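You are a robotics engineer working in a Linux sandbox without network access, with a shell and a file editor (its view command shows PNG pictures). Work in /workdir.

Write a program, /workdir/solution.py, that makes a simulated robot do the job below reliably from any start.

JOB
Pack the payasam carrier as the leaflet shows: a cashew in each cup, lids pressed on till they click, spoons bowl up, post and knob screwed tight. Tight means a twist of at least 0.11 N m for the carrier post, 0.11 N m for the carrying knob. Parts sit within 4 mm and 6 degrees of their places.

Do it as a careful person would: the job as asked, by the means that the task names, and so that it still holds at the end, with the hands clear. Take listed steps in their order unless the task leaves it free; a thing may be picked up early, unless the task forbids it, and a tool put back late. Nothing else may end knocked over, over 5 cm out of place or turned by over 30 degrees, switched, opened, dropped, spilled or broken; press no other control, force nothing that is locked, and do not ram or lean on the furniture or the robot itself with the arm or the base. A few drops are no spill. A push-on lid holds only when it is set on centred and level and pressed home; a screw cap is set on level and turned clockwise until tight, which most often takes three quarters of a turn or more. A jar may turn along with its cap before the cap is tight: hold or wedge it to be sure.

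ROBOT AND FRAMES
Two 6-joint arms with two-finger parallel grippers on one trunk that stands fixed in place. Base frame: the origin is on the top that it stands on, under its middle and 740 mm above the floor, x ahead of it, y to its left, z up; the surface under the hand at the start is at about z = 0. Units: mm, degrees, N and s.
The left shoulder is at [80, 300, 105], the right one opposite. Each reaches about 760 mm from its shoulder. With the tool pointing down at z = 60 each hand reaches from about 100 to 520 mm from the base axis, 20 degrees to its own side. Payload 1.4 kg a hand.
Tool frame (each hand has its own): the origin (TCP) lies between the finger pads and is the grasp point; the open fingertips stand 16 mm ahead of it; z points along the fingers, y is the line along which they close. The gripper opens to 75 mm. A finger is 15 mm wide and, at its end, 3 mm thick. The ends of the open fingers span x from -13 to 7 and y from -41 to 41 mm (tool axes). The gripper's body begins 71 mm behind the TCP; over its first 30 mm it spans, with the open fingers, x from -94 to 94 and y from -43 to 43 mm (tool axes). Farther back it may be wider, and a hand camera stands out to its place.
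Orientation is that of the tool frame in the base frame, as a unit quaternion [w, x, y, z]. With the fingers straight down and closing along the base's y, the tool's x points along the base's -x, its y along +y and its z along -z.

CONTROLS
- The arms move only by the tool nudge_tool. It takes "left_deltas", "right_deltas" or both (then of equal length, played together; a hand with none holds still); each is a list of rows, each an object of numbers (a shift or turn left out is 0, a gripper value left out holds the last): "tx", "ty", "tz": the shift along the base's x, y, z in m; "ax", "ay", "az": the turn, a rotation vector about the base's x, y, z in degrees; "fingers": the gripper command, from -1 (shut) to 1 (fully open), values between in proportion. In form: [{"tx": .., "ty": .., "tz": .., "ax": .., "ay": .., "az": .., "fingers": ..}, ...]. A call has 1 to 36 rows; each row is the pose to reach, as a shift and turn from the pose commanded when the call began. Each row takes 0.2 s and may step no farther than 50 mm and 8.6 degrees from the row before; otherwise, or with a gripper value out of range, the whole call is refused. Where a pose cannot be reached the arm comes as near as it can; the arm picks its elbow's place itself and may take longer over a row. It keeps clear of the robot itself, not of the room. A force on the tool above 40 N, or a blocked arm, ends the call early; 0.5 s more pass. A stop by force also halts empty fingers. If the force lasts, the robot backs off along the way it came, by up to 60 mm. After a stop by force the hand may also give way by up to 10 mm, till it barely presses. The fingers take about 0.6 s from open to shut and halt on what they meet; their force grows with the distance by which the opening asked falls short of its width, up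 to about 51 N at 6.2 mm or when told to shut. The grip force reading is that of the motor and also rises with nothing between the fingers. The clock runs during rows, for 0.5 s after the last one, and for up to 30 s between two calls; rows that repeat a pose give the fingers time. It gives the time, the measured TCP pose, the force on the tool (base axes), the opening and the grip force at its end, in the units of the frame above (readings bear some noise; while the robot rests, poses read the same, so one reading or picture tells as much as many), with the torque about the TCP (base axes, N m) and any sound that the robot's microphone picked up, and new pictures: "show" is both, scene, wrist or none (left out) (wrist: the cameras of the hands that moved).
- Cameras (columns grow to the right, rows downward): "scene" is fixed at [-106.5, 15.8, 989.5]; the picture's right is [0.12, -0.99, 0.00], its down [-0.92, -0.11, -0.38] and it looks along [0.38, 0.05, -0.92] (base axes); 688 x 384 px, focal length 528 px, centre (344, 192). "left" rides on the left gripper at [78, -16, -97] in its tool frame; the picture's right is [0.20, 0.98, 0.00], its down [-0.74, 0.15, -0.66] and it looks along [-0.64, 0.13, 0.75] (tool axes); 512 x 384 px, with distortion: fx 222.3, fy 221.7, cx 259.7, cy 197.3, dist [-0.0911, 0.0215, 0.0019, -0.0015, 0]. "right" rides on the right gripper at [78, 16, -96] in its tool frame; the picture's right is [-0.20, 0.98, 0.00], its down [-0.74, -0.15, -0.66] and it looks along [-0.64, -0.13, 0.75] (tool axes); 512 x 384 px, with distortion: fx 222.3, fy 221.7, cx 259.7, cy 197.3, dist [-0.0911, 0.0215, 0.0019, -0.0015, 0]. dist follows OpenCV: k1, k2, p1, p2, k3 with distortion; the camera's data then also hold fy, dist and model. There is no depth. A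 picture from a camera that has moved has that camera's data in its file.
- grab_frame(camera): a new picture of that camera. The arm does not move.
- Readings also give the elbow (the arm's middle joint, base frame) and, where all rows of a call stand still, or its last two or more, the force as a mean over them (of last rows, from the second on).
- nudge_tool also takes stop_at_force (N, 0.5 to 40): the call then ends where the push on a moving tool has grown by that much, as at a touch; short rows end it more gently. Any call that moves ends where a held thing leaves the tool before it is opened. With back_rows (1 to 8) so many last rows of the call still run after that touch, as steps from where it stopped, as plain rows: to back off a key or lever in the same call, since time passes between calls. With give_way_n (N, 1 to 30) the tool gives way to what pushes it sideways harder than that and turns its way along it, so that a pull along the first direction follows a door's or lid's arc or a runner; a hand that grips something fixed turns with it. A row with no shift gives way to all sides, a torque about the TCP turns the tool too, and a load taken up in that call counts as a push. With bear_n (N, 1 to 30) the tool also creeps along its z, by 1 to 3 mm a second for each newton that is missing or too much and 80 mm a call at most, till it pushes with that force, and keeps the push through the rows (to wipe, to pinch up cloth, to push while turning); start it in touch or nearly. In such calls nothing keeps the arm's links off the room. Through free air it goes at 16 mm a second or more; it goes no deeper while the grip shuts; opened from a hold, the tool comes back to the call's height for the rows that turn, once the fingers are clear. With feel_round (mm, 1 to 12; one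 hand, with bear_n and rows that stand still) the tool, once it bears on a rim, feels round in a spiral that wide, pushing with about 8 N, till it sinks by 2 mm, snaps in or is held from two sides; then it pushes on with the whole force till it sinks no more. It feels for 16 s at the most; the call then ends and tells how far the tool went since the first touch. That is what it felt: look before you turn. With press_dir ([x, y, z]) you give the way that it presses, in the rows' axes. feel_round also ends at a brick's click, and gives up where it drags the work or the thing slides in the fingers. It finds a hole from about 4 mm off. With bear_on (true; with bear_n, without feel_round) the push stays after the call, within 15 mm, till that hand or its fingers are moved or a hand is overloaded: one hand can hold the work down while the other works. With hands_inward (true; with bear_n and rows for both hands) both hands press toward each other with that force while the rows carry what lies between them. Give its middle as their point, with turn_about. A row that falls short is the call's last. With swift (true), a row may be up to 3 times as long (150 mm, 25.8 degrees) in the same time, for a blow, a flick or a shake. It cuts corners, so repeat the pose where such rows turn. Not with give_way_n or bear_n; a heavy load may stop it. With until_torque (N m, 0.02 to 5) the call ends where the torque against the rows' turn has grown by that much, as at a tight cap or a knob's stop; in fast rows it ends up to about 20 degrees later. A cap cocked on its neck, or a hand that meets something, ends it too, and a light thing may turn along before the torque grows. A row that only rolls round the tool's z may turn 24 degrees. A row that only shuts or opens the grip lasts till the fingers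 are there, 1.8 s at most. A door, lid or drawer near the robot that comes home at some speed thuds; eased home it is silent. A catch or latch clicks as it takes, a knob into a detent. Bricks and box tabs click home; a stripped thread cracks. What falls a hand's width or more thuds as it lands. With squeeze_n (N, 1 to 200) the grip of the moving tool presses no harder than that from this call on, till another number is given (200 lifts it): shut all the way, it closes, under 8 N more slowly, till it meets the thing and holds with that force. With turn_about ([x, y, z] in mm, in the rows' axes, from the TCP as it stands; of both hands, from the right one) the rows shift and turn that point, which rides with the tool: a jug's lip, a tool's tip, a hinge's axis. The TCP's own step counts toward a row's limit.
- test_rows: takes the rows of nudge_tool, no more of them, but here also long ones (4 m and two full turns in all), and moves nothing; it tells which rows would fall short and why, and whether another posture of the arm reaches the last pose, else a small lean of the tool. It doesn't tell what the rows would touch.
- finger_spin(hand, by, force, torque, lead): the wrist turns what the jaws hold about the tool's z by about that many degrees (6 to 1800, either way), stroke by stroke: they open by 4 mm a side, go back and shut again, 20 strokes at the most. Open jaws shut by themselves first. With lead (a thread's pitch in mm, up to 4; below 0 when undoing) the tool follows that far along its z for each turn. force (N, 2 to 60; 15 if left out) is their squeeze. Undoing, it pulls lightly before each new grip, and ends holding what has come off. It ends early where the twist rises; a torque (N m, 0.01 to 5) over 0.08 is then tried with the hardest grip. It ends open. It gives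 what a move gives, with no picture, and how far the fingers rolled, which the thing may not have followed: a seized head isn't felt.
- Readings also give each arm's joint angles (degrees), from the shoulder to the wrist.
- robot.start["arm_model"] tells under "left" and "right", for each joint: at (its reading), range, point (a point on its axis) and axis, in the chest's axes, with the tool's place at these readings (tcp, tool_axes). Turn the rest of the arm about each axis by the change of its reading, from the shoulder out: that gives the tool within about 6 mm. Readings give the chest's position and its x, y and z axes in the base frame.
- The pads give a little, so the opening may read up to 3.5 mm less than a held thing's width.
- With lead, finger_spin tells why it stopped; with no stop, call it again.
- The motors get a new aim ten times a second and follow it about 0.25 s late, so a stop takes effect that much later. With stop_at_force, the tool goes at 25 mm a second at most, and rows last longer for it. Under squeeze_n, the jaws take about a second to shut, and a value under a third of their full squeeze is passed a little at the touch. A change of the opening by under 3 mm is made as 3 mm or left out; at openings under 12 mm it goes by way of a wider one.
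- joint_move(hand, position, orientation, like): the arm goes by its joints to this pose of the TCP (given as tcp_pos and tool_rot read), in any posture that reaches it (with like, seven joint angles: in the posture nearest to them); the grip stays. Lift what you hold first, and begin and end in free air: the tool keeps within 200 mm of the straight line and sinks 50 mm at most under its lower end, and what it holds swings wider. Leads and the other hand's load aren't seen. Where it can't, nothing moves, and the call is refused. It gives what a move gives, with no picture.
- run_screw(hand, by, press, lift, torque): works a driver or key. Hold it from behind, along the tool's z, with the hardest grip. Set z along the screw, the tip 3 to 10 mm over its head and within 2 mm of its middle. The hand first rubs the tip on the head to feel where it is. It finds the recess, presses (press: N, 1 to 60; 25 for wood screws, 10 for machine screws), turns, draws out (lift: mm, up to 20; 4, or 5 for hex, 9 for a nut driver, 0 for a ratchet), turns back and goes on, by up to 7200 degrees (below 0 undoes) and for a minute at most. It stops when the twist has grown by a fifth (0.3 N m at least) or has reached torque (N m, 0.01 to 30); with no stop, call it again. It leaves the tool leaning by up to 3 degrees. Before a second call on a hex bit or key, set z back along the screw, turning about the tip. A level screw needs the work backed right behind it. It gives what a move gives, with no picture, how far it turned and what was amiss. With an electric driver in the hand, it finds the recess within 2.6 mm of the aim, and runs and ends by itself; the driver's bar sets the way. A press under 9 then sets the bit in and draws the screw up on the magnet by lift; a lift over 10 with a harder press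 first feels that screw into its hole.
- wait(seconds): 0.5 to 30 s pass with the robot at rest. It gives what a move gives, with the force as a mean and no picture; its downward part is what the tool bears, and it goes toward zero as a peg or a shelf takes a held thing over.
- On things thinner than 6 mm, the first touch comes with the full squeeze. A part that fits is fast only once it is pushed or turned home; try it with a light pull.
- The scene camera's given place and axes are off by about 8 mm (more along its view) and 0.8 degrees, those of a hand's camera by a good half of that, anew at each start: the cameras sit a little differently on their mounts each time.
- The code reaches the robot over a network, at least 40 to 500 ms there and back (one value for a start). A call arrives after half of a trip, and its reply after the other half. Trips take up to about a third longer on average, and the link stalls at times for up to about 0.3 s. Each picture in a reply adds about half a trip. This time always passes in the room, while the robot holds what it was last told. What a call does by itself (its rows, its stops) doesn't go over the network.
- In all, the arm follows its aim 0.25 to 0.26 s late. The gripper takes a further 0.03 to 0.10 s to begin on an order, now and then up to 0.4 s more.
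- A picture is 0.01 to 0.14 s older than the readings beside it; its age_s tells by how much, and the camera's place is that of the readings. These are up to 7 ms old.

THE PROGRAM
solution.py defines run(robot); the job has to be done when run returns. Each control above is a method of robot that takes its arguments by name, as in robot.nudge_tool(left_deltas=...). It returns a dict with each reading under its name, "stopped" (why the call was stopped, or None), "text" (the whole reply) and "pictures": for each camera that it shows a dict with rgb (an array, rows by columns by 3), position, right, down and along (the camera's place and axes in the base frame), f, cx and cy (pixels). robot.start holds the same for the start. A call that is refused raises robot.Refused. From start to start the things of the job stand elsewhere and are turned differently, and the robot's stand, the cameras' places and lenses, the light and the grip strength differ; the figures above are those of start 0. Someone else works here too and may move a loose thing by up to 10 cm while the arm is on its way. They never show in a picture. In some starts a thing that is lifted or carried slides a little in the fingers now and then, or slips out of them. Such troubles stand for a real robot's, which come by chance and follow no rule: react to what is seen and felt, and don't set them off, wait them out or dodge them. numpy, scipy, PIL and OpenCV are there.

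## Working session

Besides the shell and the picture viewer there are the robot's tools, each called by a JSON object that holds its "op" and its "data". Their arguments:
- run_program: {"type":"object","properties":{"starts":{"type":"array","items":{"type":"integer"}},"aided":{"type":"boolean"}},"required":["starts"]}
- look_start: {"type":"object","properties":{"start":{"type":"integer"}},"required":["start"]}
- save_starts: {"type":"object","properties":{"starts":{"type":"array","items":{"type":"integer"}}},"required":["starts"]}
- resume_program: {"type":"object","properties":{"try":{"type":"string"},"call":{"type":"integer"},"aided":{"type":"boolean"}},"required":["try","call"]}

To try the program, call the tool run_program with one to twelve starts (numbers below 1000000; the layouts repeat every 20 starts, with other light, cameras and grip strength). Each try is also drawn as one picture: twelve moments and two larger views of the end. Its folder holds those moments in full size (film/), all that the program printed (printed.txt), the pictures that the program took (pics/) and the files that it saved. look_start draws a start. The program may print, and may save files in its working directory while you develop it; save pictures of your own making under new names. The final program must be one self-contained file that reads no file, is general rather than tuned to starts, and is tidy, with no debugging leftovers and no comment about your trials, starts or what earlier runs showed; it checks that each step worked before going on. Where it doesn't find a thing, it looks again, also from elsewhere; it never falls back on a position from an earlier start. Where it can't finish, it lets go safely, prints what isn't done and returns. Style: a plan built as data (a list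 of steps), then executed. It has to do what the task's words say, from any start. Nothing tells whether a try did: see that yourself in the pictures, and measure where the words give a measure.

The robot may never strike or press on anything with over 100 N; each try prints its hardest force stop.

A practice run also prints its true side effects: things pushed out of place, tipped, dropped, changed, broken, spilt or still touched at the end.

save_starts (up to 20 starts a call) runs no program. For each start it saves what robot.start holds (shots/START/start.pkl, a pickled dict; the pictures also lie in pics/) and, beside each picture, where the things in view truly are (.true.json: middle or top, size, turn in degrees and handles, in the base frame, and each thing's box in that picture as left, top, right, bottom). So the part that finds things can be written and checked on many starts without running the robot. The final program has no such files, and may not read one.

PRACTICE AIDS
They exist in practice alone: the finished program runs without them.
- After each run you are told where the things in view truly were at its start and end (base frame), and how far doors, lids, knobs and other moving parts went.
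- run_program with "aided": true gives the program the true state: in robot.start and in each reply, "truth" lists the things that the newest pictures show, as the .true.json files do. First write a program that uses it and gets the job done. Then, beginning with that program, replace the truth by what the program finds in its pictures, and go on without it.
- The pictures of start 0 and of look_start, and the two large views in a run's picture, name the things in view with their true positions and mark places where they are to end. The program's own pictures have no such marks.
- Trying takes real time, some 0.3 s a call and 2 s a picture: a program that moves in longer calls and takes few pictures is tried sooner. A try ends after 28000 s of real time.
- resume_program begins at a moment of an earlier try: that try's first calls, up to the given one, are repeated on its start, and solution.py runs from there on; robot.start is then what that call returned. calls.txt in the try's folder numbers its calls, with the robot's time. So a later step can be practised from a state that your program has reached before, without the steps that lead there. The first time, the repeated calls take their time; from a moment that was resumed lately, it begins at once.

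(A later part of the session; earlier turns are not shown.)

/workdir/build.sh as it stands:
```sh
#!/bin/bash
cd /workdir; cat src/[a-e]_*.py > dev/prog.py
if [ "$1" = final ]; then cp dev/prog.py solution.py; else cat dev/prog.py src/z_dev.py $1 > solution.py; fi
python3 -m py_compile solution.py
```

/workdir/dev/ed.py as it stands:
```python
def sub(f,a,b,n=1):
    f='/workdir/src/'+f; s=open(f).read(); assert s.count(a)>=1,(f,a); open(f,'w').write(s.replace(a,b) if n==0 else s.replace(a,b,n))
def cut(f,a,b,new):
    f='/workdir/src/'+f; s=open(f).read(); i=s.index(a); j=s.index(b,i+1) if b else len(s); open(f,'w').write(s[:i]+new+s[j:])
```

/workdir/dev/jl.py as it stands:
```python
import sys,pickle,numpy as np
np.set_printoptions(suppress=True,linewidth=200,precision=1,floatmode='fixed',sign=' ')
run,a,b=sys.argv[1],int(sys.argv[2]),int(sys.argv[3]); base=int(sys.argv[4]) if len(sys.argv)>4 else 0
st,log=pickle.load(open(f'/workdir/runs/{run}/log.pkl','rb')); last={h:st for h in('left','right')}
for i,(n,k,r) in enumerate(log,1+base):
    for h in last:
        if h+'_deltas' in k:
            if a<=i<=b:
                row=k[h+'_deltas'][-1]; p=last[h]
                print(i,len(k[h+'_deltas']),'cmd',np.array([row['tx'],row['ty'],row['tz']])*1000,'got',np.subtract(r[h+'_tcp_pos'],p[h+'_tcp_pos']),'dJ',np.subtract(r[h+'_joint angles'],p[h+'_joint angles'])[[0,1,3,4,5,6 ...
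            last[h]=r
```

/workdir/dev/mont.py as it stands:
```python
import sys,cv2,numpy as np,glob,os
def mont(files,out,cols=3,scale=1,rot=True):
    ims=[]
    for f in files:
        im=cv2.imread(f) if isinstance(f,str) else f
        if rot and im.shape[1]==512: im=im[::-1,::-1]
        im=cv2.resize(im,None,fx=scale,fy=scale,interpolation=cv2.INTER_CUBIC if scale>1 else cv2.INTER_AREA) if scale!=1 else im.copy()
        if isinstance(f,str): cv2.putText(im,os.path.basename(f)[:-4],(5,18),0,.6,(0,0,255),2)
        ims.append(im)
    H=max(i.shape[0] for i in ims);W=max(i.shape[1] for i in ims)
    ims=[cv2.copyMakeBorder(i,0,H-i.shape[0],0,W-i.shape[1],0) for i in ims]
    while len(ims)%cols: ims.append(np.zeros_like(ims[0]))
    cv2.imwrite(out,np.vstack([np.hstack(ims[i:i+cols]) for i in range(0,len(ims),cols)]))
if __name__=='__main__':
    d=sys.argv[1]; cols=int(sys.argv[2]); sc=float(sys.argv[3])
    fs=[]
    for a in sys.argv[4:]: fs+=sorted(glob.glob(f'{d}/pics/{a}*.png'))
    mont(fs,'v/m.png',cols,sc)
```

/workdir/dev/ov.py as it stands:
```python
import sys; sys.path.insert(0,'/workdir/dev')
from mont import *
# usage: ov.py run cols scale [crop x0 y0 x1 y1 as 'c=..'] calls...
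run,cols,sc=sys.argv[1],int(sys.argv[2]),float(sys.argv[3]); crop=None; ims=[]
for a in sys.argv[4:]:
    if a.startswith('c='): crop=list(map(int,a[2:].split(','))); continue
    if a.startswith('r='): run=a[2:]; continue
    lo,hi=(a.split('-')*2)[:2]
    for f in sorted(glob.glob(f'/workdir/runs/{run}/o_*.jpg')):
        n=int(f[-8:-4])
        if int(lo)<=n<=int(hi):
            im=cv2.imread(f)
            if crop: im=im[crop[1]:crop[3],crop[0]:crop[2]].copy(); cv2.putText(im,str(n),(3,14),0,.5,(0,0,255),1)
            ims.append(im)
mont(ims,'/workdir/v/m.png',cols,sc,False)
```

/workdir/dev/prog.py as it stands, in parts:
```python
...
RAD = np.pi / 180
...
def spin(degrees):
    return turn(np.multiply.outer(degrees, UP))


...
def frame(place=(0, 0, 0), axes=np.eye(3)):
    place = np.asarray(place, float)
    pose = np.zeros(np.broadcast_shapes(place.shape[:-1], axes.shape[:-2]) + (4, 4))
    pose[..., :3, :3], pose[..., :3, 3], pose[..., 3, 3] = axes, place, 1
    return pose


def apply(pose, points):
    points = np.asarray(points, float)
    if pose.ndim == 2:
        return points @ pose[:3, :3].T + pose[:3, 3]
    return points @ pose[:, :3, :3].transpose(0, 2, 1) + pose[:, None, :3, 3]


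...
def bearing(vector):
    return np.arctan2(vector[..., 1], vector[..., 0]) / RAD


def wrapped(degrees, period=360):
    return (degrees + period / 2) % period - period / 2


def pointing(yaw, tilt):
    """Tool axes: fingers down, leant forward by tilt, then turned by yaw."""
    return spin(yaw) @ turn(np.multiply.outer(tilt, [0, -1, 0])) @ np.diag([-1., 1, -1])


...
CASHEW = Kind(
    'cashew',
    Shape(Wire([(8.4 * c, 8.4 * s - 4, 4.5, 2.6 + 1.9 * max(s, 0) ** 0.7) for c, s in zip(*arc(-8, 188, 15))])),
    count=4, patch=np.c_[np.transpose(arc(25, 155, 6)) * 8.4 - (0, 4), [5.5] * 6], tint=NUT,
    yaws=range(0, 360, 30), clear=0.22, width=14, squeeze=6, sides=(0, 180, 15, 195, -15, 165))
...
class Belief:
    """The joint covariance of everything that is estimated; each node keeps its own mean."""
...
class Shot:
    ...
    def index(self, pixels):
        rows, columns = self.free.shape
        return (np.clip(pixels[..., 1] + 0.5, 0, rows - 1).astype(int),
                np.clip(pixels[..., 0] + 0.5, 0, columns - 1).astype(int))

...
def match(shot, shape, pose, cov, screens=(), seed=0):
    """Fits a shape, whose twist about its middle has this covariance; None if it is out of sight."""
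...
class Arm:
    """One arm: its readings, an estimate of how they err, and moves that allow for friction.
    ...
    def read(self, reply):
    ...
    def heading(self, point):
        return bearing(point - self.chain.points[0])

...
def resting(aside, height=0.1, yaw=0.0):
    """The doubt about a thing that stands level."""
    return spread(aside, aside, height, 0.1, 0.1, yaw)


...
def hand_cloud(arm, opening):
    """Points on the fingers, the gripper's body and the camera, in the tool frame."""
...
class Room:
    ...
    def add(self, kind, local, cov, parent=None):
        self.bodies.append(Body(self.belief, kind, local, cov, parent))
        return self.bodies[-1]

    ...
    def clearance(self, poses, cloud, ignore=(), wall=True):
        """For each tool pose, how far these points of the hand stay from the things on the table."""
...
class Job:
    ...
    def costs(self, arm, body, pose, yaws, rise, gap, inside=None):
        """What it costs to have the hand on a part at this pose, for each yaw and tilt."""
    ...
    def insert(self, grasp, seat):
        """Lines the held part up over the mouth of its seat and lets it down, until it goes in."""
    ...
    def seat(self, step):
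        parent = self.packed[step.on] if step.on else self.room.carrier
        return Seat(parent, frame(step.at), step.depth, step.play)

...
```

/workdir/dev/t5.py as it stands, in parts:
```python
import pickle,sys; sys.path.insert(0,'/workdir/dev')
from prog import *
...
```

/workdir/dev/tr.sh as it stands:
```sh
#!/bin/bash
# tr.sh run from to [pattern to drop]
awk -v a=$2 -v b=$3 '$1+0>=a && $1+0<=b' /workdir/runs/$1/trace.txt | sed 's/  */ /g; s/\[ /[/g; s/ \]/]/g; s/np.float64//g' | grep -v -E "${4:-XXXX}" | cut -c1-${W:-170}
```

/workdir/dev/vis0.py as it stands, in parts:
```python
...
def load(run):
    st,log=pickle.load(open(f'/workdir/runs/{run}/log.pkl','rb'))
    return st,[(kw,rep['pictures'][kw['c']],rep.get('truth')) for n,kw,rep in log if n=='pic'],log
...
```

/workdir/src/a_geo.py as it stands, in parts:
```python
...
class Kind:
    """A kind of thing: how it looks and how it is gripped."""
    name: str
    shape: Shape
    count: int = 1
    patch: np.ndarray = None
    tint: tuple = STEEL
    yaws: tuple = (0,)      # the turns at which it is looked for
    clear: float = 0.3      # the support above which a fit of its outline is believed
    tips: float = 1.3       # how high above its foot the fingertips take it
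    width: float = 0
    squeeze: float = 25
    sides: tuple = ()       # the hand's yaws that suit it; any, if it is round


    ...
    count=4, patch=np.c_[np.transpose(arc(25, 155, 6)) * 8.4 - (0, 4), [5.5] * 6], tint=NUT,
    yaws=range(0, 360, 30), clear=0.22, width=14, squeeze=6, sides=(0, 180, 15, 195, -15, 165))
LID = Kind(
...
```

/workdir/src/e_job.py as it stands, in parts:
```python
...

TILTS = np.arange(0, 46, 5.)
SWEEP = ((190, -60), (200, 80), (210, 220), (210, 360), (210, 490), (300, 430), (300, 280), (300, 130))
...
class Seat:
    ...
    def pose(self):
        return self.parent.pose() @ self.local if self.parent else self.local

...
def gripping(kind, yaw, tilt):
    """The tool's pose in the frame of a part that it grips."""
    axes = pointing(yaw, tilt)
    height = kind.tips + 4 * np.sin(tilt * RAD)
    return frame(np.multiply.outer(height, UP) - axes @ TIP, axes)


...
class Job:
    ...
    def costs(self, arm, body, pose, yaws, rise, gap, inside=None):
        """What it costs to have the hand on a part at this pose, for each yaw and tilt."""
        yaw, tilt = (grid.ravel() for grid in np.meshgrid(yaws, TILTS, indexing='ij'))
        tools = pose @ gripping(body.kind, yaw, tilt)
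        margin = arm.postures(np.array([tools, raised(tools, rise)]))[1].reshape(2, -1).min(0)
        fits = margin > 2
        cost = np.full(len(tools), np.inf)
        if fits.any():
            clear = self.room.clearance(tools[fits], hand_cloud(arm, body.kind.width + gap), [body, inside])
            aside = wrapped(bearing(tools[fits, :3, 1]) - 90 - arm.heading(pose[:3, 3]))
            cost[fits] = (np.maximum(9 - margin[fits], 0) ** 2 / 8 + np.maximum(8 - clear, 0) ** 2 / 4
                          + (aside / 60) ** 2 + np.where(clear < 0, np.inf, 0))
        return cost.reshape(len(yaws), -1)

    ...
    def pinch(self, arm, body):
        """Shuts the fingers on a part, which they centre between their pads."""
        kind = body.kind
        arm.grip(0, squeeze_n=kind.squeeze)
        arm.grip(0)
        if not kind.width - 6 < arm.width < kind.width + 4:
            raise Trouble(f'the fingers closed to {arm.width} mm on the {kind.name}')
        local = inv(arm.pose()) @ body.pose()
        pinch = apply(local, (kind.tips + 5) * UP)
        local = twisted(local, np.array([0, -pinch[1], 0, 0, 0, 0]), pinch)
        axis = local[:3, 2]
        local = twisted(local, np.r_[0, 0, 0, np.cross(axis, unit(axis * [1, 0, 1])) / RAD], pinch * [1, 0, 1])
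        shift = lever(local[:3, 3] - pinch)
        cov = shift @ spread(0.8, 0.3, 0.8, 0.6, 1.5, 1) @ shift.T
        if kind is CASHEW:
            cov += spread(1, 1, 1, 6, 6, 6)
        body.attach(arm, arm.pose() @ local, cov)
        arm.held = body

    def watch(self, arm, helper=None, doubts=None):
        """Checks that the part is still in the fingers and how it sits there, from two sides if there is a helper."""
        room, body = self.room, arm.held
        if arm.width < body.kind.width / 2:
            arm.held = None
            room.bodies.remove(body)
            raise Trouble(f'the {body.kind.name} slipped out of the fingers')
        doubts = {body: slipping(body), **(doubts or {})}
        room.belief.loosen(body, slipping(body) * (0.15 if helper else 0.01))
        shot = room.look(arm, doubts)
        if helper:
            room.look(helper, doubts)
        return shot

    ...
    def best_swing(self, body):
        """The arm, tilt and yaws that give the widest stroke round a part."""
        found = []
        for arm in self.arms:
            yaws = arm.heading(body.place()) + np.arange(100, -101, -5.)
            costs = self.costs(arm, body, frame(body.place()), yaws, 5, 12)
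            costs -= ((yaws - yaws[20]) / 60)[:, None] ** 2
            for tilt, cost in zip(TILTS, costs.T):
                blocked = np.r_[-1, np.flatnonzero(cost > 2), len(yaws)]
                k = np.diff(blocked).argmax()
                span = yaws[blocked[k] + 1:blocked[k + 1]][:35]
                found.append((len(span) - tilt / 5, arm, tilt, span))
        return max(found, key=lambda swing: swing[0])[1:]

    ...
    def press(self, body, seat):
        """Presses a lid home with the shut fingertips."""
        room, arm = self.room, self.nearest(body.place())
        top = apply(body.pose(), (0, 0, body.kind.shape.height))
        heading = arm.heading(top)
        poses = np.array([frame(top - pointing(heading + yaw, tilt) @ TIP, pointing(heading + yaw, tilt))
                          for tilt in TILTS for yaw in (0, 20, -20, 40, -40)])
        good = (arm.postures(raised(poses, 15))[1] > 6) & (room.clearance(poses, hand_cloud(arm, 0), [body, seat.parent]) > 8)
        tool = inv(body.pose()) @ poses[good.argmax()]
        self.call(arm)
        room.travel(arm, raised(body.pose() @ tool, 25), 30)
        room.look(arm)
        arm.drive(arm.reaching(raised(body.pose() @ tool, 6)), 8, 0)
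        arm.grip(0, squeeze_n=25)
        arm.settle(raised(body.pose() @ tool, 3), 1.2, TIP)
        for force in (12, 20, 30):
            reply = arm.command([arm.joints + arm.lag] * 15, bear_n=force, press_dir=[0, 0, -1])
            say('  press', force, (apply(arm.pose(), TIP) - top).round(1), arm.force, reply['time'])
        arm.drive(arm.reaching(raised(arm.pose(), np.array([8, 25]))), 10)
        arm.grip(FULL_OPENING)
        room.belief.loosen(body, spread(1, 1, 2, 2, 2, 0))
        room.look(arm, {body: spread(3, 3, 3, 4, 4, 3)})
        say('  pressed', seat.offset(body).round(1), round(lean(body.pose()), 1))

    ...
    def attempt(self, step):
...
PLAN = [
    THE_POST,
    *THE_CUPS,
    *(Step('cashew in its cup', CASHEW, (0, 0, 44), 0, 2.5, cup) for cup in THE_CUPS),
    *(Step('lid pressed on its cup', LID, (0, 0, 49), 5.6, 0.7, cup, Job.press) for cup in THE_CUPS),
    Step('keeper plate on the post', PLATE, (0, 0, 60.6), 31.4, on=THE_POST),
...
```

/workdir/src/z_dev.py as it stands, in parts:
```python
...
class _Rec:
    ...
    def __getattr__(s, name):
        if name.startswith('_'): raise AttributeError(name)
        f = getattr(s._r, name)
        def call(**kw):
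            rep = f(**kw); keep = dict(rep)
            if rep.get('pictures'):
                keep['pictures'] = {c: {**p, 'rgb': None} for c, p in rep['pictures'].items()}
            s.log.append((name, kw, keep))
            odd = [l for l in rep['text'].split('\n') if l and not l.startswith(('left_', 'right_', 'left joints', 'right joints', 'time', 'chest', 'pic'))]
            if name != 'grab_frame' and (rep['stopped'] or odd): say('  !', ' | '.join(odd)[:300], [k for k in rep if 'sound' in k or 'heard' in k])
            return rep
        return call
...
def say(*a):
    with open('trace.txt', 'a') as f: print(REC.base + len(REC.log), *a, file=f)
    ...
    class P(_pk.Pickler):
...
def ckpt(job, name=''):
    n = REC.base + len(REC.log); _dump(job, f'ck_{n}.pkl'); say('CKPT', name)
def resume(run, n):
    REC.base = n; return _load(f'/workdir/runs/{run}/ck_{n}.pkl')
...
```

{"op": "run_program", "data": {"starts": [0], "aided": true}}

```text
start 0: the program ran to its end; ended at 10 s after 70 calls; force stops 0; side effects: none; picture: runs/016_start0/film.png
truly, at the start (base frame, mm): carrier base middle [315.0, 70.0, 22.0], turned -90.0 degrees; payasam cup middle [228.0, 220.0, 32.0], turned -132.0 degrees; payasam spoon middle [414.0, -90.0, 56.0], turned -90.0 degrees; payasam cup middle [231.0, 319.0, 32.0], turned 126.0 degrees; fried cashew middle [300.0, 354.0, 9.0], turned -56.0 degrees; payasam spoon middle [414.0, -140.0, 56.0], turned -90.0 degrees; payasam cup middle [406.0, 261.0, 32.0], turned -168.0 degrees; fried cashew middle [306.0, 434.0, 9.0], turned 56.0 degrees; payasam spoon middle [414.0, -190.0, 56.0], turned -90.0 degrees; payasam cup middle [364.0, 337.0, 32.0], turned 93.0 degrees; fried cashew middle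 [313.0, 249.0, 9.0], turned 26.0 degrees; payasam spoon middle [414.0, -240.0, 56.0], turned -90.0 degrees; keeper plate middle [265.0, -283.0, 10.0], turned 90.0 degrees; thick washer middle [368.0, -262.0, 8.0], turned -164.0 degrees; cup lid middle [253.0, -95.0, 10.0], turned 90.0 degrees; cup lid middle [253.0, -180.0, 10.0], turned 90.0 degrees
truly, at the end (base frame, mm): carrier base middle [315.0, 70.0, 22.0], turned -90.0 degrees; payasam cup middle [228.0, 220.0, 32.0], turned -132.0 degrees; payasam spoon middle [414.0, -90.0, 56.0], turned -90.0 degrees; payasam cup middle [231.0, 319.0, 32.0], turned 126.0 degrees; fried cashew middle [300.0, 354.0, 9.0], turned -56.0 degrees; payasam spoon middle [414.0, -140.0, 56.0], turned -90.0 degrees; payasam cup middle [406.0, 261.0, 32.0], turned -168.0 degrees; fried cashew middle [306.0, 434.0, 9.0], turned 56.0 degrees; payasam spoon middle [414.0, -190.0, 56.0], turned -90.0 degrees; payasam cup middle [364.0, 337.0, 32.0], turned 93.0 degrees; fried cashew middle [313.0, 249.0, 9.0], turned 26.0 degrees; payasam spoon middle [414.0, -240.0, 56.0], turned -90.0 degrees; keeper plate middle [265.0, -283.0, 10.0], turned 90.0 degrees; thick washer middle [368.0, -262.0, 8.0], turned -164.0 degrees; cup lid middle [253.0, -95.0, 10.0], turned 90.0 degrees; cup lid middle [253.0, -180.0, 10.0], turned 90.0 degrees
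 'left hand would fall short': "row 14, 15, 16, 17 (row 14: the arm would meet the robot's body; short by 6.0 mm and 0.0 degrees; no clear posture reaches the last pose from here; it does with the tool turned by [-8.0, 29.0, 0.0] degrees about the base axes)", 'truth': [{'name': 'carrier base', 'centre': [315.0, 70.0, 22.0], 'size': [192.0, 192.0, 43.0], 'yaw': -90.0, 'tilt': 0, 'foot_top_z': [0.0, 43.0]}, {'name': 'payasam cup', 'centre': [228.0, 220.0, 32.0], 'size': [52.0, 52.0, 55.0], 'yaw': -132.0, 'tilt': 0, 'foot_top_z': [4.0, 59.0]}, {'name': 'payasam spoon', 'centre': [414.0, -90.0, 56.0], 'size': [21.0, 4.0, 104.0], 'yaw': -90.0, 'tilt': 4, 'foot_top_z': [4.0, 107.0]}, {'name': 'payasam cup', 'centre': [231.0, 319.0, 32.0], 'size': [52.0, 52.0, 55.0], 'yaw': 126.0, 'tilt': 0, 'foot_top_z': [4.0, 59.0]}, {'name': 'fried cashew', 'centre': [300.0, 354.0, 9.0], 'size': [25.0, 17.0, 9.0], 'yaw': -56.0, 'tilt': 0, 'foot_top_z': [4.0, 13.0]}, {'name': 'payasam spoon', 'centre': [414.0, -140.0, 56.0], 'size': [21.0, 4.0, 104.0], 'yaw': -90.0, 'tilt': 4, 'foot_top_z': [4.0, 107.0]}, {'name': 'payasam cup', 'centre': [406.0, 261.0, 32.0], 'size': [52.0, 52.0, 55.0], 'yaw': -168.0, 'tilt': 0, 'foot_top_z': [4.0, 59.0]}, {'name': 'fried cashew', 'centre': [306.0, 434.0, 9.0], 'size': [25.0, 17.0, 9.0], 'yaw': 56.0, 'tilt': 0, 'foot_top_z': [4.0, 13.0]}, {'name': 'payasam spoon', 'centre': [414.0, -190.0, 56.0], 'size': [21.0, 4.0, 104.0], 'yaw': -90.0, 'tilt': 4, 'foot_top_z': [4.0, 107.0]}, {'name': 'payasam cup', 'centre': [364.0, 337.0, 32.0], 'size': [52.0, 52.0, 55.0], 'yaw': 93.0, 'tilt': 0, 'foot_top_z': [4.0, 59.0]}, {'name': 'fried cashew', 'centre': [313.0, 249.0, 9.0], 'size': [25.0, 17.0, 9.0], 'yaw': 26.0, 'tilt': 0, 'foot_top_z': [4.0, 13.0]}, {'name': 'payasam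 spoon', 'centre': [414.0, -240.0, 56.0], 'size': [21.0, 4.0, 104.0], 'yaw': -90.0, 'tilt': 4, 'foot_top_z': [4.0, 107.0]}, {'name': 'keeper plate', 'centre': [265.0, -283.0, 10.0], 'size': [94.0, 94.0, 12.0], 'yaw': 90.0, 'tilt': 0, 'foot_top_z': [4.0, 16.0]}, {'name': 'thick washer', 'centre': [368.0, -262.0, 8.0], 'size': [22.0, 22.0, 8.0], 'yaw': -164.0, 'tilt': 0, 'foot_top_z': [4.0, 12.0]}, {'name': 'cup lid', 'centre': [253.0, -95.0, 10.0], 'size': [59.0, 59.0, 12.0], 'yaw': 90.0, 'tilt': 0, 'foot_top_z': [4.0, 17.0]}, {'name': 'cup lid', 'centre': [253.0, -180.0, 10.0], 'size': [59.0, 59.0, 12.0], 'yaw': 90.0, 'tilt': 0, 'foot_top_z': [4.0, 17.0]}], 'pictures': {}}
real 12 cpu 0
```

```bash
cd /workdir && cat > dev/t6.py <<'E'
import pickle,re,sys,json,glob; sys.path.insert(0,'/workdir/dev')
from prog import *
out=pickle.load(open('/workdir/runs/016_start0/tr.pkl','rb'))
st,log=pickle.load(open('/workdir/runs/016_start0/log.pkl','rb'))
class R: start=st
L=Arm(R,'left',Belief())
cloud=hand_cloud(L,75)
line=''
for k,(z,tilt,yaw,rep) in enumerate(out):
    t=rep.get('left hand would fall short','')
    m=re.match(r'row (\d+)',t)
    if m:
        r=250-10*int(m[1]); P=apply(frame((60+r,300,z),pointing(yaw,tilt)),cloud)
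        d=np.hypot(P[:,0]-60,P[:,1]-300); i=d.argmin()
        line+=f' | {yaw}: r{r} d{d[i]:.0f} h{P[i,2]:.0f} {"B" if "body" in t else t[t.index(":")+2:][:12]}'
    else: line+=f' | {yaw}: -'
    if k%7==6: print(z,tilt,line); line=''
for s in range(20):
    T={}
    for f in glob.glob(f'/workdir/shots/{s}/pics/*.true.json'):
        d=json.load(open(f)); 
        d=d if isinstance(d,list) else [x for v in d.values() if isinstance(v,list) for x in v if isinstance(x,dict)]
        for t in d: T[(t['name'],tuple(t['centre']))]=1
    o=[]
    for (n,p) in T:
        r=min(np.hypot(p[0]-60,p[1]-300),np.hypot(p[0]-60,p[1]+300))
        if r<185: o.append(f'{n.split()[-1]}({p[0]:.0f},{p[1]:.0f}) r{r:.0f}')
    print(s,*o)
E
python3 dev/t6.py
```

```text
12 -20  | 0: r120 d59 h122 B | 30: - | 60: r80 d40 h84 B | 90: r110 d48 h84 B | -30: r120 d48 h122 B | -60: r100 d49 h116 B | -90: r110 d48 h84 B
12 -10  | 0: r140 d61 h109 B | 30: r90 d39 h109 B | 60: r90 d36 h83 B | 90: r120 d58 h81 B | -30: r140 d53 h109 B | -60: r90 d36 h83 B | -90: r110 d48 h81 B
12 0  | 0: r160 d65 h94 B | 30: r100 d45 h94 B | 60: r110 d44 h80 B | 90: r120 d58 h80 B | -30: r150 d51 h94 B | -60: r100 d35 h80 B | -90: r120 d58 h80 B
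12 10  | 0: r180 d72 h76 B | 30: r110 d49 h79 B | 60: r120 d48 h75 B | 90: r120 d58 h68 B | -30: r160 d52 h76 B | -60: r110 d38 h75 B | -90: r120 d58 h68 B
12 20  | 0: r190 d73 h57 B | 30: r110 d49 h67 B | 60: r120 d43 h67 B | 90: r120 d58 h70 B | -30: r170 d56 h57 B | -60: r120 d43 h67 B | -90: r120 d58 h70 B
45 -20  | 0: r100 d39 h155 B | 30: - | 60: r90 d47 h117 B | 90: r120 d58 h117 B | -30: r110 d38 h155 B | -60: r90 d40 h149 B | -90: r120 d58 h117 B
45 -10  | 0: r120 d41 h142 B | 30: - | 60: r100 d44 h116 B | 90: r120 d58 h114 B | -30: r120 d33 h142 B | -60: r100 d44 h116 B | -90: r120 d58 h114 B
45 0  | 0: r150 d55 h127 B | 30: r80 d35 h127 B | 60: r110 d44 h113 B | 90: r120 d58 h113 B | -30: r140 d41 h127 B | -60: r110 d44 h113 B | -90: r120 d58 h113 B
45 10  | 0: r170 d62 h109 B | 30: r90 d39 h115 B | 60: r120 d48 h108 B | 90: r120 d58 h101 B | -30: r150 d43 h109 B | -60: r120 d48 h108 B | -90: r120 d58 h101 B
45 20  | 0: r190 d73 h90 B | 30: r100 d40 h100 B | 60: r130 d53 h100 B | 90: r120 d58 h103 B | -30: r170 d56 h90 B | -60: r130 d53 h100 B | -90: r120 d58 h103 B
0 cup(231,319) r172
1 cashew(189,173) r181
2
3 cup(235,263) r179 cashew(224,325) r166 plate(215,-333) r158 lid(203,-230) r159
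4
5 cashew(206,353) r155
6
7
8
9
10 cashew(223,312) r163
11
12 cashew(223,341) r168
13
14
15
16 cashew(197,375) r156 cashew(144,359) r103 plate(200,-329) r143 lid(193,-225) r153
17 cup(205,209) r171 cashew(143,217) r117 plate(215,-333) r158 lid(203,-230) r159
18
19 washer(190,-307) r130
```

```bash
cd /workdir && python3 - <<'E'
import sys; sys.path.insert(0,'dev')
from ed import *
sub('e_job.py',"TILTS = np.arange(0, 46, 5.)","TILTS = np.arange(-25, 46, 5.)")
cut('e_job.py',"            clear = self.room.clearance(tools[fits], hand_cloud","        return cost.reshape","""            cloud = hand_cloud(arm, body.kind.width + gap)
            clear = self.room.clearance(tools[fits], cloud, [body, inside])
            cramped = 85 - norm((apply(tools[fits], cloud) - arm.chain.points[0])[..., :2], axis=2).min(1)
            aside = wrapped(bearing(tools[fits, :3, 1]) - 90 - arm.heading(pose[:3, 3]))
            cost[fits] = (np.maximum(9 - margin[fits], 0) ** 2 / 8 + np.maximum(8 - clear, 0) ** 2 / 4
                          + np.maximum(cramped / 7, 0) ** 2 + (aside / 60) ** 2 + np.where(clear < 0, np.inf, 0))
""")
sub('e_job.py',"found.append((len(span) - tilt / 5, arm","found.append((len(span) - abs(tilt - 3) / 5, arm")
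sub('e_job.py',"for tilt in TILTS for yaw in (0, 20, -20, 40, -40)])","for tilt in TILTS[TILTS >= 0] for yaw in (0, 20, -20, 40, -40)])")
sub('e_job.py',"height = kind.tips + 4 * np.sin(tilt * RAD)","height = kind.tips + np.maximum(4 * np.sin(tilt * RAD), -8 * np.sin(tilt * RAD))")
sub('z_dev.py',"""            if name != 'grab_frame' and (rep['stopped'] or odd): say""","""            key = ' '.join(odd)[:60]; same = key == getattr(s, '_key', None) and 'reach' in key; s._key = key
            if name != 'grab_frame' and (rep['stopped'] or odd) and not same: say""")
sub('z_dev.py',"""if name.startswith('_'): raise AttributeError(name)""","""if name.startswith('_'): raise AttributeError(name)""")
E
cat > dev/x4.py <<'E'
def experiment(robot):
    job = resume('015_start12', 424)
    for i, step in list(enumerate(PLAN))[7:11]:
        say('STEP', i, step.text); job.attempt(step); ckpt(job, f'after {i}')
E
./build.sh dev/x4.py; python3 dev/ov.py 015_start12 3 1 c=130,100,630,500 365 371 375 383 387 424
```

```text
(no output)
```

View /workdir/v/m.png

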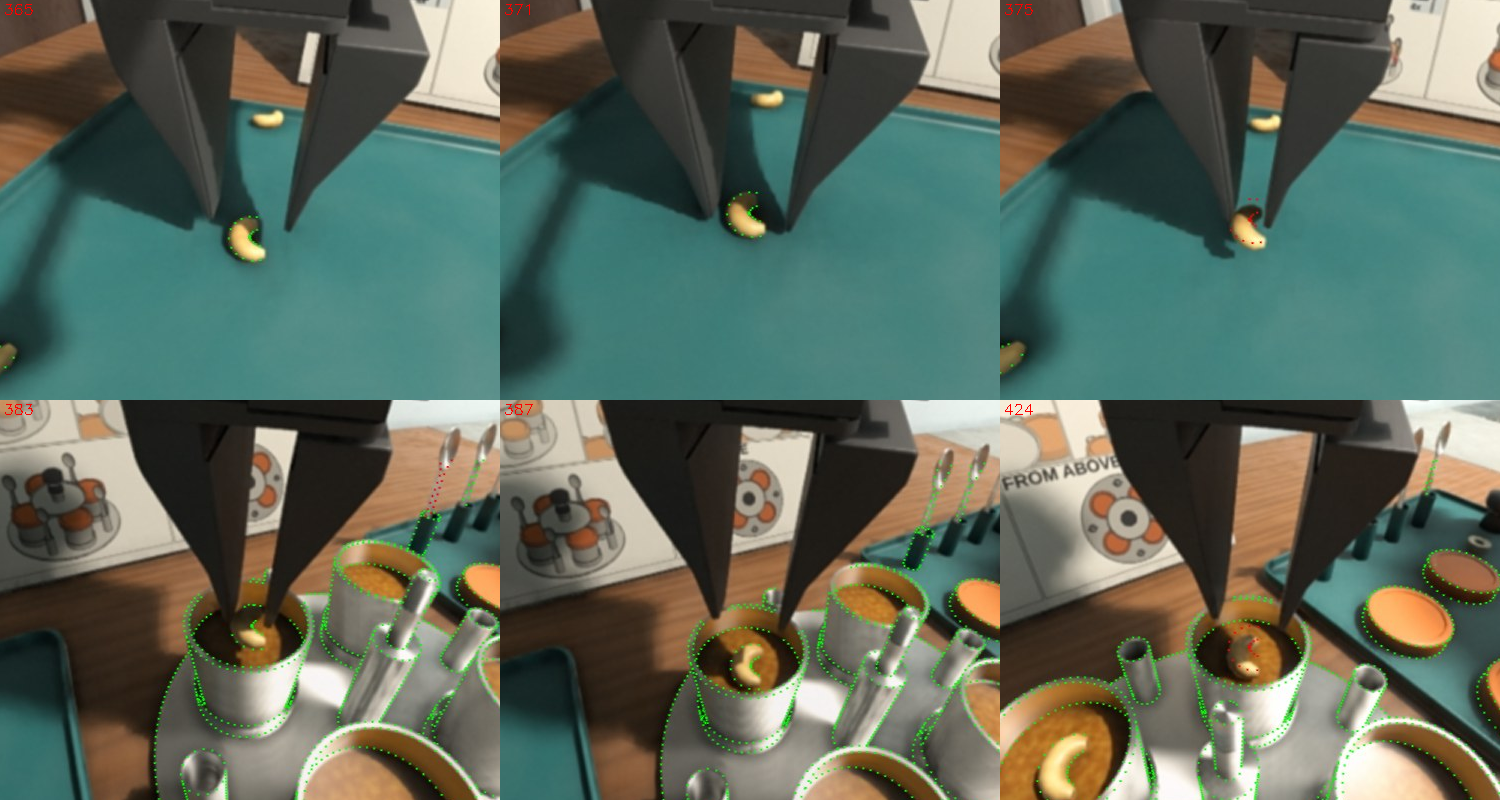

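{"op": "resume_program", "data": {"try": "015_start12", "call": 424}}

```text
start 12: the program ran to its end; ended at 704 s after 41 calls; force stops 0; side effects: none; picture: runs/017_start12/film.png
truly, at the start (base frame, mm): carrier base middle [315.0, 20.0, 22.0], turned -90.0 degrees; payasam cup middle [287.0, 192.0, 32.0], turned 122.0 degrees; payasam spoon middle [414.0, -140.0, 56.0], turned -90.0 degrees; payasam cup middle [265.0, 280.0, 32.0], turned 90.0 degrees; fried cashew middle [223.0, 341.0, 9.0], turned 4.0 degrees; payasam spoon middle [414.0, -190.0, 56.0], turned -90.0 degrees; payasam cup middle [375.0, 190.0, 32.0], turned 90.0 degrees; fried cashew middle [320.0, 304.0, 9.0], turned 25.0 degrees; payasam spoon middle [414.0, -240.0, 56.0], turned -90.0 degrees; payasam cup middle [375.0, 280.0, 32.0], turned 90.0 degrees; fried cashew middle [428.0, 318.0, 9.0], turned 134.0 degrees; payasam spoon middle [414.0, -290.0, 56.0], turned -90.0 degrees; keeper plate middle [265.0, -333.0, 10.0], turned 90.0 degrees; thick washer middle [350.0, -298.0, 8.0], turned 90.0 degrees; cup lid middle [253.0, -145.0, 10.0], turned 90.0 degrees; cup lid middle [253.0, -230.0, 10.0], turned 90.0 degrees
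truly, at the end (base frame, mm): carrier base middle [315.0, 20.0, 22.0], turned -90.0 degrees; payasam cup middle [274.0, -21.0, 35.0], turned 71.0 degrees; fried cashew middle [353.0, -18.0, 52.0], turned -40.0 degrees; payasam spoon middle [414.0, -140.0, 56.0], turned -90.0 degrees; payasam cup middle [275.0, 60.0, 35.0], turned 50.0 degrees; fried cashew middle [275.0, 62.0, 52.0], turned -73.0 degrees; payasam spoon middle [414.0, -190.0, 56.0], turned -90.0 degrees; payasam cup middle [355.0, 60.0, 35.0], turned 100.0 degrees; fried cashew middle [351.0, 60.0, 52.0], turned -34.0 degrees; payasam spoon middle [414.0, -240.0, 56.0], turned -90.0 degrees; payasam cup middle [355.0, -19.0, 35.0], turned 40.0 degrees; fried cashew middle [428.0, 318.0, 9.0], turned 134.0 degrees; payasam spoon middle [414.0, -290.0, 56.0], turned -90.0 degrees; keeper plate middle [265.0, -333.0, 10.0], turned 90.0 degrees; thick washer middle [350.0, -298.0, 8.0], turned 90.0 degrees; cup lid middle [253.0, -145.0, 10.0], turned 90.0 degrees
Traceback (most recent call last):
  File "solution.py", line 1556, in run
    try: globals().get('experiment', _run)(rec)
         ~~~~~~~~~~~~~~~~~~~~~~~~~~~~~~~~~^^^^^
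  File "solution.py", line 1563, in experiment
    say('STEP', i, step.text); job.attempt(step); ckpt(job, f'after {i}')
                               ~~~~~~~~~~~^^^^^^
  File "solution.py", line 1450, in attempt
    raise Trouble('gave up')
<run_path>.Trouble: gave up

real 52 cpu 12
```

```bash
cd /workdir && W=200 dev/tr.sh 017_start12 424 600 'XXXX' | head -50;  grep FOUND runs/014_start12/trace.txt
```

```text
424 STEP 7 cashew in its cup
424 ROUTE cashew [223. 341. 4.] [274. 60. 52.] 6.1 left -10.0 0.0 310.0 direct
426 look l [0.5 -0.3 0.1] carrier:0.66/0.1 cashew:0.48/1.0
427 settle 0 [0.3 0.3 1.2] -> [0.3 0.3 1.2] [0. 0.3 -0.]
428 look l [0.7 0.1 0.1] cashew:0.40/1.0
432 settle 3 [0.1 0.1 2.6] -> [-0.5 0.2 -0.1] [0.1 0.1 -0.]
433 look l [0.5 0. 0.1]
433 settle 0 [0. 0.2 0.] -> [0. 0.2 0.] [0.1 0. 0.1]
437 look l [0. -0. 0.] cashew:0.29/0.8>[-0.9 -0.7 0. -2.9 2.5 -3.8]
437 width 13.7
439 look l [0.5 -0.3 -0.5] carrier:0.39/0.5 cashew:0.54/0.8>[0.1 0. 0.3 0.5 -0.2 -2.]
440 look l [-0. 0. -0.] carrier:0.39/0.5 cashew:0.51/0.8
442 settle 1 [-1.1 0.9 3.9] -> [0.3 -1. 0.3] [-0.3 0. -0.1]
443 look l [-0.3 0.1 -0.4] carrier:0.39/0.5 cashew:0.55/0.8
443 settle 0 [-0.1 -0.7 0.8] -> [-0.1 -0.7 0.8] [-0.2 0.1 -0.1]
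444 first [0.1 -0.5 0.3] 4.3 [-0.1 -0.1 0.6]
445 look l [0.3 -0.5 0.2] carrier:0.39/0.4 cashew:0.58/0.8
445 seen [0.6 -0.6 0.5] 4.4
449 look l [0.5 -0.1 -0.] carrier:0.39/0.5 cashew:0.56/1.0>[-1.4 1.5 -0.7 -0.1 -0.1 0.]
449 placed [-1.1 1.3 -0.9] 0.1
449 CKPT after 7
449 STEP 8 cashew in its cup
451 look l [0.1 0.5 -0.3] carrier:0.43/0.6 cashew:0.18/1.0
453 look l [0.5 0.5 -0.6] carrier:0.38/0.5 cashew:0.14/0.9
455 look l [0.2 -0.2 0.1] carrier:0.41/0.5 post:0.22/0.7 cashew:0.06/1.0
457 look l [0.3 -0.7 0.2] carrier:0.50/0.2
459 look l [0. 0. 0.]
461 look l [0. 0. 0.]
463 look l [-0.1 -1. 0.2] carrier:0.34/0.2
465 look l [0.2 -0.3 -0.] carrier:0.36/0.3 cashew:0.35/1.0>[-2.3 -0.2 -3. 0. -0.4 -0.1]
465 TROUBLE no arm can bring a cashew there
465 TROUBLE no arm can bring a cashew there
465 TROUBLE no arm can bring a cashew there
465 TROUBLE no arm can bring a cashew there
465 TROUBLE no arm can bring a cashew there
465 Traceback (most recent call last):
69 FOUND carrier[313  19] plate[ 265 -335] cup[266 281] cup[287 191] cup[377 191] cup[374 281] lid[ 254 -145] lid[ 335 -232] lid[ 335 -145] lid[ 251 -229] knob[ 356 -358] washer[ 346 -298] post[ 410 -350] spoon[ 410 -290] spoon[ 414 -140] spoon[ 412 -240] spoon[ 412 -190] cashew[222 340] cashew[244 374] cashew[318 304]
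```

```bash
cd /workdir && cat > dev/ld.py <<'E'
"""load a checkpoint offline"""
import sys; sys.path.insert(0,'/workdir/dev')
src=open('/workdir/dev/prog.py').read()+open('/workdir/src/z_dev.py').read()
exec(src)
np.set_printoptions(suppress=True,linewidth=200)
class _R: start=None; Refused=Exception
REC=_Rec(_R())
def say(*a): print(*a)
E
cat > dev/t7.py <<'E'
exec(open('/workdir/dev/ld.py').read())
job=resume('017_start12',449); room=job.room
print(room.leaflet,[(p[:2,3].round(),h.round(),round(bearing(p[:3,0]))) for p,h in room.trays])
b=room.add(CASHEW,frame((428,318,4),spin(134.)),resting(2))
arm=room.arms[0]
print(job.costs(arm,b,b.pose(),np.array(CASHEW.sides,float),15,14).round())
print(job.costs(arm,b,job.seat(PLAN[8]).pose(),np.arange(0,360,30.),15,10,job.packed[PLAN[4]]).round())
E
python3 dev/t7.py
```

```text
[457.          19.35537584   0.        ] [(array([325., 287.]), array([145., 119.]), 90), (array([ 323., -242.]), array([144., 117.]), 90)]
[[inf inf inf inf inf inf inf inf inf inf inf inf inf inf inf]
 [inf inf inf inf inf inf inf inf inf inf inf inf inf inf inf]
 [inf inf inf inf inf inf inf inf inf inf inf inf inf inf inf]
 [inf inf inf inf inf inf inf inf inf inf inf inf inf inf inf]
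 [inf inf inf inf inf inf inf inf inf inf inf inf inf inf inf]
 [inf inf inf inf inf inf inf inf inf inf inf inf inf inf inf]]
[[inf inf inf inf inf  0.  0.  0.  0.  0.  0.  0.  0.  0.  0.]
 [inf inf inf inf  3.  0.  0.  0.  0.  0.  0.  0.  0.  0.  0.]
 [inf inf 18. 10. 12.  7.  1.  1.  1.  1.  1.  1.  1.  1.  1.]
 [ 8.  8.  8.  8.  7.  4.  3.  3.  3.  3.  3.  4.  7. inf inf]
 [inf inf inf inf inf inf inf inf inf inf inf inf inf inf inf]
 [inf inf inf inf inf inf inf inf inf inf inf inf inf inf inf]
 [inf inf inf inf inf inf inf inf inf inf inf inf inf inf inf]
 [inf inf inf inf inf inf inf inf inf inf inf inf inf inf inf]
 [ 4.  4.  4.  4.  4.  4.  4.  4.  5.  9. inf inf inf inf inf]
 [ 2.  2.  2.  2.  2.  2.  2.  2.  2.  2.  2.  2.  2.  2. inf]
 [inf inf inf  6.  1.  1.  1.  1.  1.  1.  1.  1.  1.  1.  1.]
 [inf inf inf inf  5.  0.  0.  0.  0.  0.  0.  0.  0.  0.  0.]]
```

```bash
cd /workdir && python3 - <<'E'
import sys; sys.path.insert(0,'dev')
from ed import *
sub('a_geo.py',"clear=0.22, width=14, squeeze=6, sides=(0, 180, 15, 195, -15, 165))","clear=0.22, width=23, give=16, squeeze=6)")
sub('a_geo.py',"""    width: float = 0
""","""    width: float = 0
    give: float = 6         # how much less than its width the shut fingers may read
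""")
sub('e_job.py',"if not kind.width - 6 < arm.width < kind.width + 4:","if not kind.width - kind.give < arm.width < kind.width + 4:")
sub('e_job.py',"if arm.width < body.kind.width / 2:","if arm.width < body.kind.width - body.kind.give - 2:")
E
cat > dev/x4.py <<'E'
def experiment(robot):
    job = resume('017_start12', 449)
    for i, step in list(enumerate(PLAN))[8:11]:
        say('STEP', i, step.text); job.attempt(step); ckpt(job, f'after {i}')
E
./build.sh dev/x4.py
```

```text
(no output)
```

{"op": "resume_program", "data": {"try": "017_start12", "call": 449}}

```text
start 12: the program ran to its end; ended at 890 s after 143 calls; force stops 0; side effects: pc lid3 is still touched; picture: runs/018_start12/film.png
truly, at the start (base frame, mm): carrier base middle [315.0, 20.0, 22.0], turned -90.0 degrees; payasam cup middle [287.0, 192.0, 32.0], turned 122.0 degrees; payasam spoon middle [414.0, -140.0, 56.0], turned -90.0 degrees; payasam cup middle [265.0, 280.0, 32.0], turned 90.0 degrees; fried cashew middle [223.0, 341.0, 9.0], turned 4.0 degrees; payasam spoon middle [414.0, -190.0, 56.0], turned -90.0 degrees; payasam cup middle [375.0, 190.0, 32.0], turned 90.0 degrees; fried cashew middle [320.0, 304.0, 9.0], turned 25.0 degrees; payasam spoon middle [414.0, -240.0, 56.0], turned -90.0 degrees; payasam cup middle [375.0, 280.0, 32.0], turned 90.0 degrees; fried cashew middle [428.0, 318.0, 9.0], turned 134.0 degrees; payasam spoon middle [414.0, -290.0, 56.0], turned -90.0 degrees; keeper plate middle [265.0, -333.0, 10.0], turned 90.0 degrees; thick washer middle [350.0, -298.0, 8.0], turned 90.0 degrees; cup lid middle [253.0, -145.0, 10.0], turned 90.0 degrees; cup lid middle [253.0, -230.0, 10.0], turned 90.0 degrees
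truly, at the end (base frame, mm): carrier base middle [315.0, 20.0, 22.0], turned -90.0 degrees; payasam cup middle [274.0, -21.0, 35.0], turned 71.0 degrees; payasam spoon middle [414.0, -140.0, 56.0], turned -90.0 degrees; payasam cup middle [275.0, 60.0, 35.0], turned 50.0 degrees; fried cashew middle [275.0, 62.0, 52.0], turned -72.0 degrees; payasam spoon middle [414.0, -190.0, 56.0], turned -90.0 degrees; payasam cup middle [356.0, 61.0, 35.0], turned 101.0 degrees; payasam spoon middle [414.0, -240.0, 56.0], turned -90.0 degrees; payasam cup middle [353.0, -18.0, 36.0], turned 39.0 degrees; fried cashew middle [274.0, -23.0, 52.0], turned 62.0 degrees; payasam spoon middle [414.0, -290.0, 56.0], turned -90.0 degrees; keeper plate middle [265.0, -333.0, 10.0], turned 90.0 degrees; thick washer middle [350.0, -298.0, 8.0], turned 90.0 degrees; cup lid middle [253.0, -145.0, 10.0], turned 90.0 degrees; cup lid middle [356.0, 61.0, 60.0], turned 120.0 degrees; cup lid middle [337.0, -145.0, 10.0], turned 90.0 degrees
real 197 cpu 15
```

```bash
cd /workdir && W=220 dev/tr.sh 018_start12 449 600 'settle' | grep -v -E '^4[5-8][0-9] look' | head -70
```

```text
449 STEP 8 cashew in its cup
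465 ROUTE cashew [424. 316. 4.] [273. -22. 52.] 2.1 left 20.0 240.0 350.0 direct
481 width 21.6
490 first [-0.8 -0.2 0.3] 4.3 [2.2 -4. 0.8]
491 look l [-0.2 -0.2 -0.4] carrier:0.37/0.3 cashew:0.35/0.8 cashew:0.13/0.6
491 seen [-1.1 -0.4 0.] 4.2
495 look l [-0. -0.2 0.] carrier:0.34/0.4 cashew:0.35/1.0>[-1.3 -0.4 -1.4 -0.2 -0.3 -0.1] cashew:0.21/0.8
495 placed [-1.8 -0.2 -1.4] 0.4
495 CKPT after 8
495 STEP 9 lid pressed on its cup
495 ROUTE lid [252. -231. 4.] [354. 60. 56.] 0.0 right 10.0 20.0 40.0 direct
498 look r [0.4 -0.1 -0.2] carrier:0.33/0.3 lid:0.66/1.0 cup:0.26/0.5 cup:0.22/0.5 knob:0.21/1.0
502 look r [0.7 -0. 0.5] carrier:0.36/0.2 lid:0.69/1.0 knob:0.24/0.8
506 look r [0.6 -0.4 -0.4] carrier:0.36/0.2 knob:0.23/0.7
510 look r [0.7 0.4 0.3] carrier:0.39/0.3 lid:0.69/0.8>[0.5 -0. -0.6 0.6 0.6 -0.3] knob:0.25/1.0
510 width 57.6
512 look r [0. -1.2 -0.8] carrier:0.31/0.3 lid:0.48/0.8
514 look r [-0.1 -0. 0.1] carrier:0.35/0.3 lid:0.50/0.8>[-1.2 0. 1.8 -0.3 -1.5 0.3]
515 look l [0.9 -0.4 0.4] carrier:0.42/0.5 lid:0.25/0.7
518 look r [0.2 -0.5 -0.1] carrier:0.35/0.3 lid:0.52/0.8
519 look l [-0. -0. -0.1] carrier:0.43/0.5 lid:0.34/0.7>[1.4 -0.4 -0.8 1.4 2.6 -1.4]
524 first [0.1 0.6 -2.2] 0.0 [6.9 6.5 2.3]
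525 look r [0.4 -1. 0.] carrier:0.40/0.3 lid:0.55/0.7>[-1.3 0.3 0.6 -1.2 -2.5 0.4]
526 look l [-0. 0. -0.1] carrier:0.39/0.5 lid:0.41/0.6>[-0. 0.1 -2.5 -1.1 0.4 0.8]
526 seen [0.8 0.3 0.] 3.0
530 look r [-0.3 -0.5 0.7] carrier:0.34/0.3 lid:0.57/1.0>[0.4 0.2 -2.6 0.2 0.8 -0.]
530 placed [0.6 0.5 -2.7] 0.8
533 look l [-0.5 -0.5 -0.6] carrier:0.33/0.4 cashew:0.26/1.0>[2.5 -0.1 -1.9 0.1 0.2 0.]
537 ! heard: snap ['heard']
537 press 12 [0.1 -0.8 -2.] [3.3 -3.4 13.3] 804.1
538 press 20 [0.1 -0.8 -3.] [1.5 -1.8 20.4] 807.8
539 press 30 [-1. 0.1 -6.4] [-0.5 -0.7 30.] 811.8
542 look l [2.4 1.3 1.1] carrier:0.22/0.4 lid:0.49/0.9>[-7.1 -9.6 -1.4 6.6 -8.5 -0.] cashew:0.18/0.9 cashew:0.17/1.0
542 pressed [-6.6 -9.7 -4.1] 10.1
542 CKPT after 9
542 STEP 10 lid pressed on its cup
545 look r [0.9 0.5 0.2] stand:0.16/1.0
547 look r [0.3 0.8 0.5] stand:0.26/1.0 stand:0.16/1.0
549 look r [0.5 0.8 0.7] stand:0.14/1.0
549 ROUTE lid [336. -231. 4.] [354. -19. 56.] 0.6 right 20.0 10.0 100.0 direct
552 look r [1.1 0.6 0.8] carrier:0.53/0.2 lid:0.70/1.0
554 look r [0.9 -0.6 0.6] carrier:0.55/0.1 lid:0.71/1.0
559 look r [0.8 0.2 0.3] carrier:0.53/0.1
563 look r [0.4 -0. -0.] carrier:0.55/0.1 lid:0.67/0.7 stand:0.20/0.6
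563 width 56.9
565 look r [-0. -0.6 0.4] carrier:0.36/0.3 lid:0.52/0.7
567 look r [-0.1 0. -0.1] carrier:0.37/0.3 lid:0.53/0.7
568 look l [0.4 -0.5 -0.] carrier:0.43/0.4 lid:0.23/0.7 lid:0.43/0.7>[-1.3 -0. 0.4 -0. -1.1 -0.]
571 look r [0.6 -0.2 0.8] carrier:0.35/0.3 lid:0.61/0.7
572 look l [-0. -0. -0.1] carrier:0.42/0.4 lid:0.22/0.7 lid:0.47/0.5
574 first [-0.4 -0.3 -1.9] 0.1 [-2.1 -2. 1.4]
575 look r [0.4 -0.2 0.4] carrier:0.37/0.3 lid:0.54/0.7
576 look l [-0. 0. -0.1] carrier:0.46/0.4 lid:0.18/0.7 lid:0.57/0.5
576 seen [0. 0. -1.5] 0.3
580 look r [-0.4 0.2 0.1] carrier:0.33/0.4 lid:0.67/1.0>[0.5 0.7 -0.8 0.2 0.4 0.] lid:0.06/0.6
580 placed [0.8 0.3 -2.4] 0.4
583 look r [0.3 -1. 0.7] carrier:0.35/0.4
587 press 12 [0.1 -0. -1.4] [2.3 3.5 11.6] 879.3
588 ! heard: snap ['heard']
588 press 20 [0.2 0.5 -3.7] [-0.3 0.8 20.8] 883.1
589 press 30 [-0.8 -0.3 -7.8] [-1.8 0.1 29.9] 886.8
592 look r [2.8 -3. 1.3] carrier:0.11/0.3 spoon:0.12/0.7 lid:0.51/0.8>[-6. 1.8 -3.6 -0.7 -4.9 0.] stand:0.03/1.0
592 pressed [-5.3 1.9 -6.2] 4.7
592 CKPT after 10
```

```bash
cd /workdir && python3 dev/ov.py 018_start12 3 0.66 519 526 530 533 542 576 580 583 592; python3 dev/jl.py 018_start12 534 541 449; python3 dev/jl.py 018_start12 585 591 449; python3 - <<'E'
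import pickle
st,log=pickle.load(open('/workdir/runs/018_start12/log.pkl','rb'))
print(log[537-450][2]['heard'],[l[2].get('heard') for l in log if l[2].get('heard')])
E
```

```text
534 3 cmd [  2.1   0.9 -18.8] got [  2.2  -0.4 -15.6] dJ [-0.3  0.3  3.2 -3.5 -0.4 -0.3] F [ 0.4 -0.1  2.1]
535 1 cmd [ 0.0  0.0  0.0] got [-0.7  0.4 -2.4] dJ [ 0.0  0.0  0.7 -0.4 -0.1  0.0] F [ 1.0 -1.0  1.5]
536 1 cmd [ 1.1  1.7 -4.4] got [ 0.6  0.0 -1.4] dJ [ 0.0  0.0  0.2 -0.3  0.0  0.0] F [ 0.8 -1.6  1.4]
537 15 cmd [ 0.0  0.0  0.0] got [-0.2  0.2 -6.2] dJ [ 0.0 -1.6  3.8 -3.6  0.1  0.0] F [ 3.3 -3.4 13.3]
538 15 cmd [ 0.0  0.0  0.0] got [-0.4  0.1 -1.1] dJ [ 0.0 -1.6  2.5 -2.3  0.0  0.0] F [ 1.5 -1.8 20.4]
539 15 cmd [ 0.0  0.0  0.0] got [-1.4  0.9 -3.5] dJ [ 0.0 -1.2  2.5 -2.1  0.0  0.1] F [-0.5 -0.7 30.0]
540 3 cmd [ 0.5 -0.4 23.8] got [ 1.3 -0.8  3.3] dJ [ 0.0  0.8 -1.8  1.5  0.0 -0.1] F [-3.7  3.2 18.8]
541 1 cmd [ 0.0  0.0  0.0] got [ 10.8  14.3   3.4] dJ [-1.5  0.0 -1.0  1.0  2.4 -1.7] F [  2.0   4.1  20.2]
585 1 cmd [ 0.0  0.0  0.0] got [ 0.1 -0.1  0.2] dJ [ 0.0  0.0  0.0  0.0  0.0  0.0] F [ 1.6  1.8 -0.4]
586 1 cmd [-1.1  0.7 -2.0] got [-0.2 -0.1 -2.2] dJ [-0.1 -0.1  0.6 -0.5 -0.2 -0.3] F [ 2.7  4.2  1.7]
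587 15 cmd [ 0.0  0.0  0.0] got [-0.6 -0.4 -2.3] dJ [ 0.1 -3.5  6.1 -5.2  0.1  0.1] F [  2.3   3.5  11.6]
588 15 cmd [ 0.0  0.0  0.0] got [-0.3  0.4 -1.8] dJ [ 0.0 -2.1  3.7 -3.4 -0.1  0.0] F [-0.3  0.8 20.8]
589 15 cmd [ 0.0  0.0  0.0] got [-1.2 -0.8 -3.9] dJ [ 0.0 -1.3  2.9 -2.5  0.0  0.0] F [-1.8  0.1 29.9]
590 3 cmd [  0.0   0.0  23.4] got [ 1.1  0.7  3.8] dJ [ 0.0  0.5 -1.7  1.3  0.0  0.0] F [-5.9 -4.4 18.2]
591 1 cmd [ 0.0  0.0  0.0] got [ 18.2 -17.8   3.5] dJ [-1.9  0.3 -1.1  0.9  3.6 -2.0] F [ 1.0 -7.3 21.5]
snap ['snap', 'snap']
```

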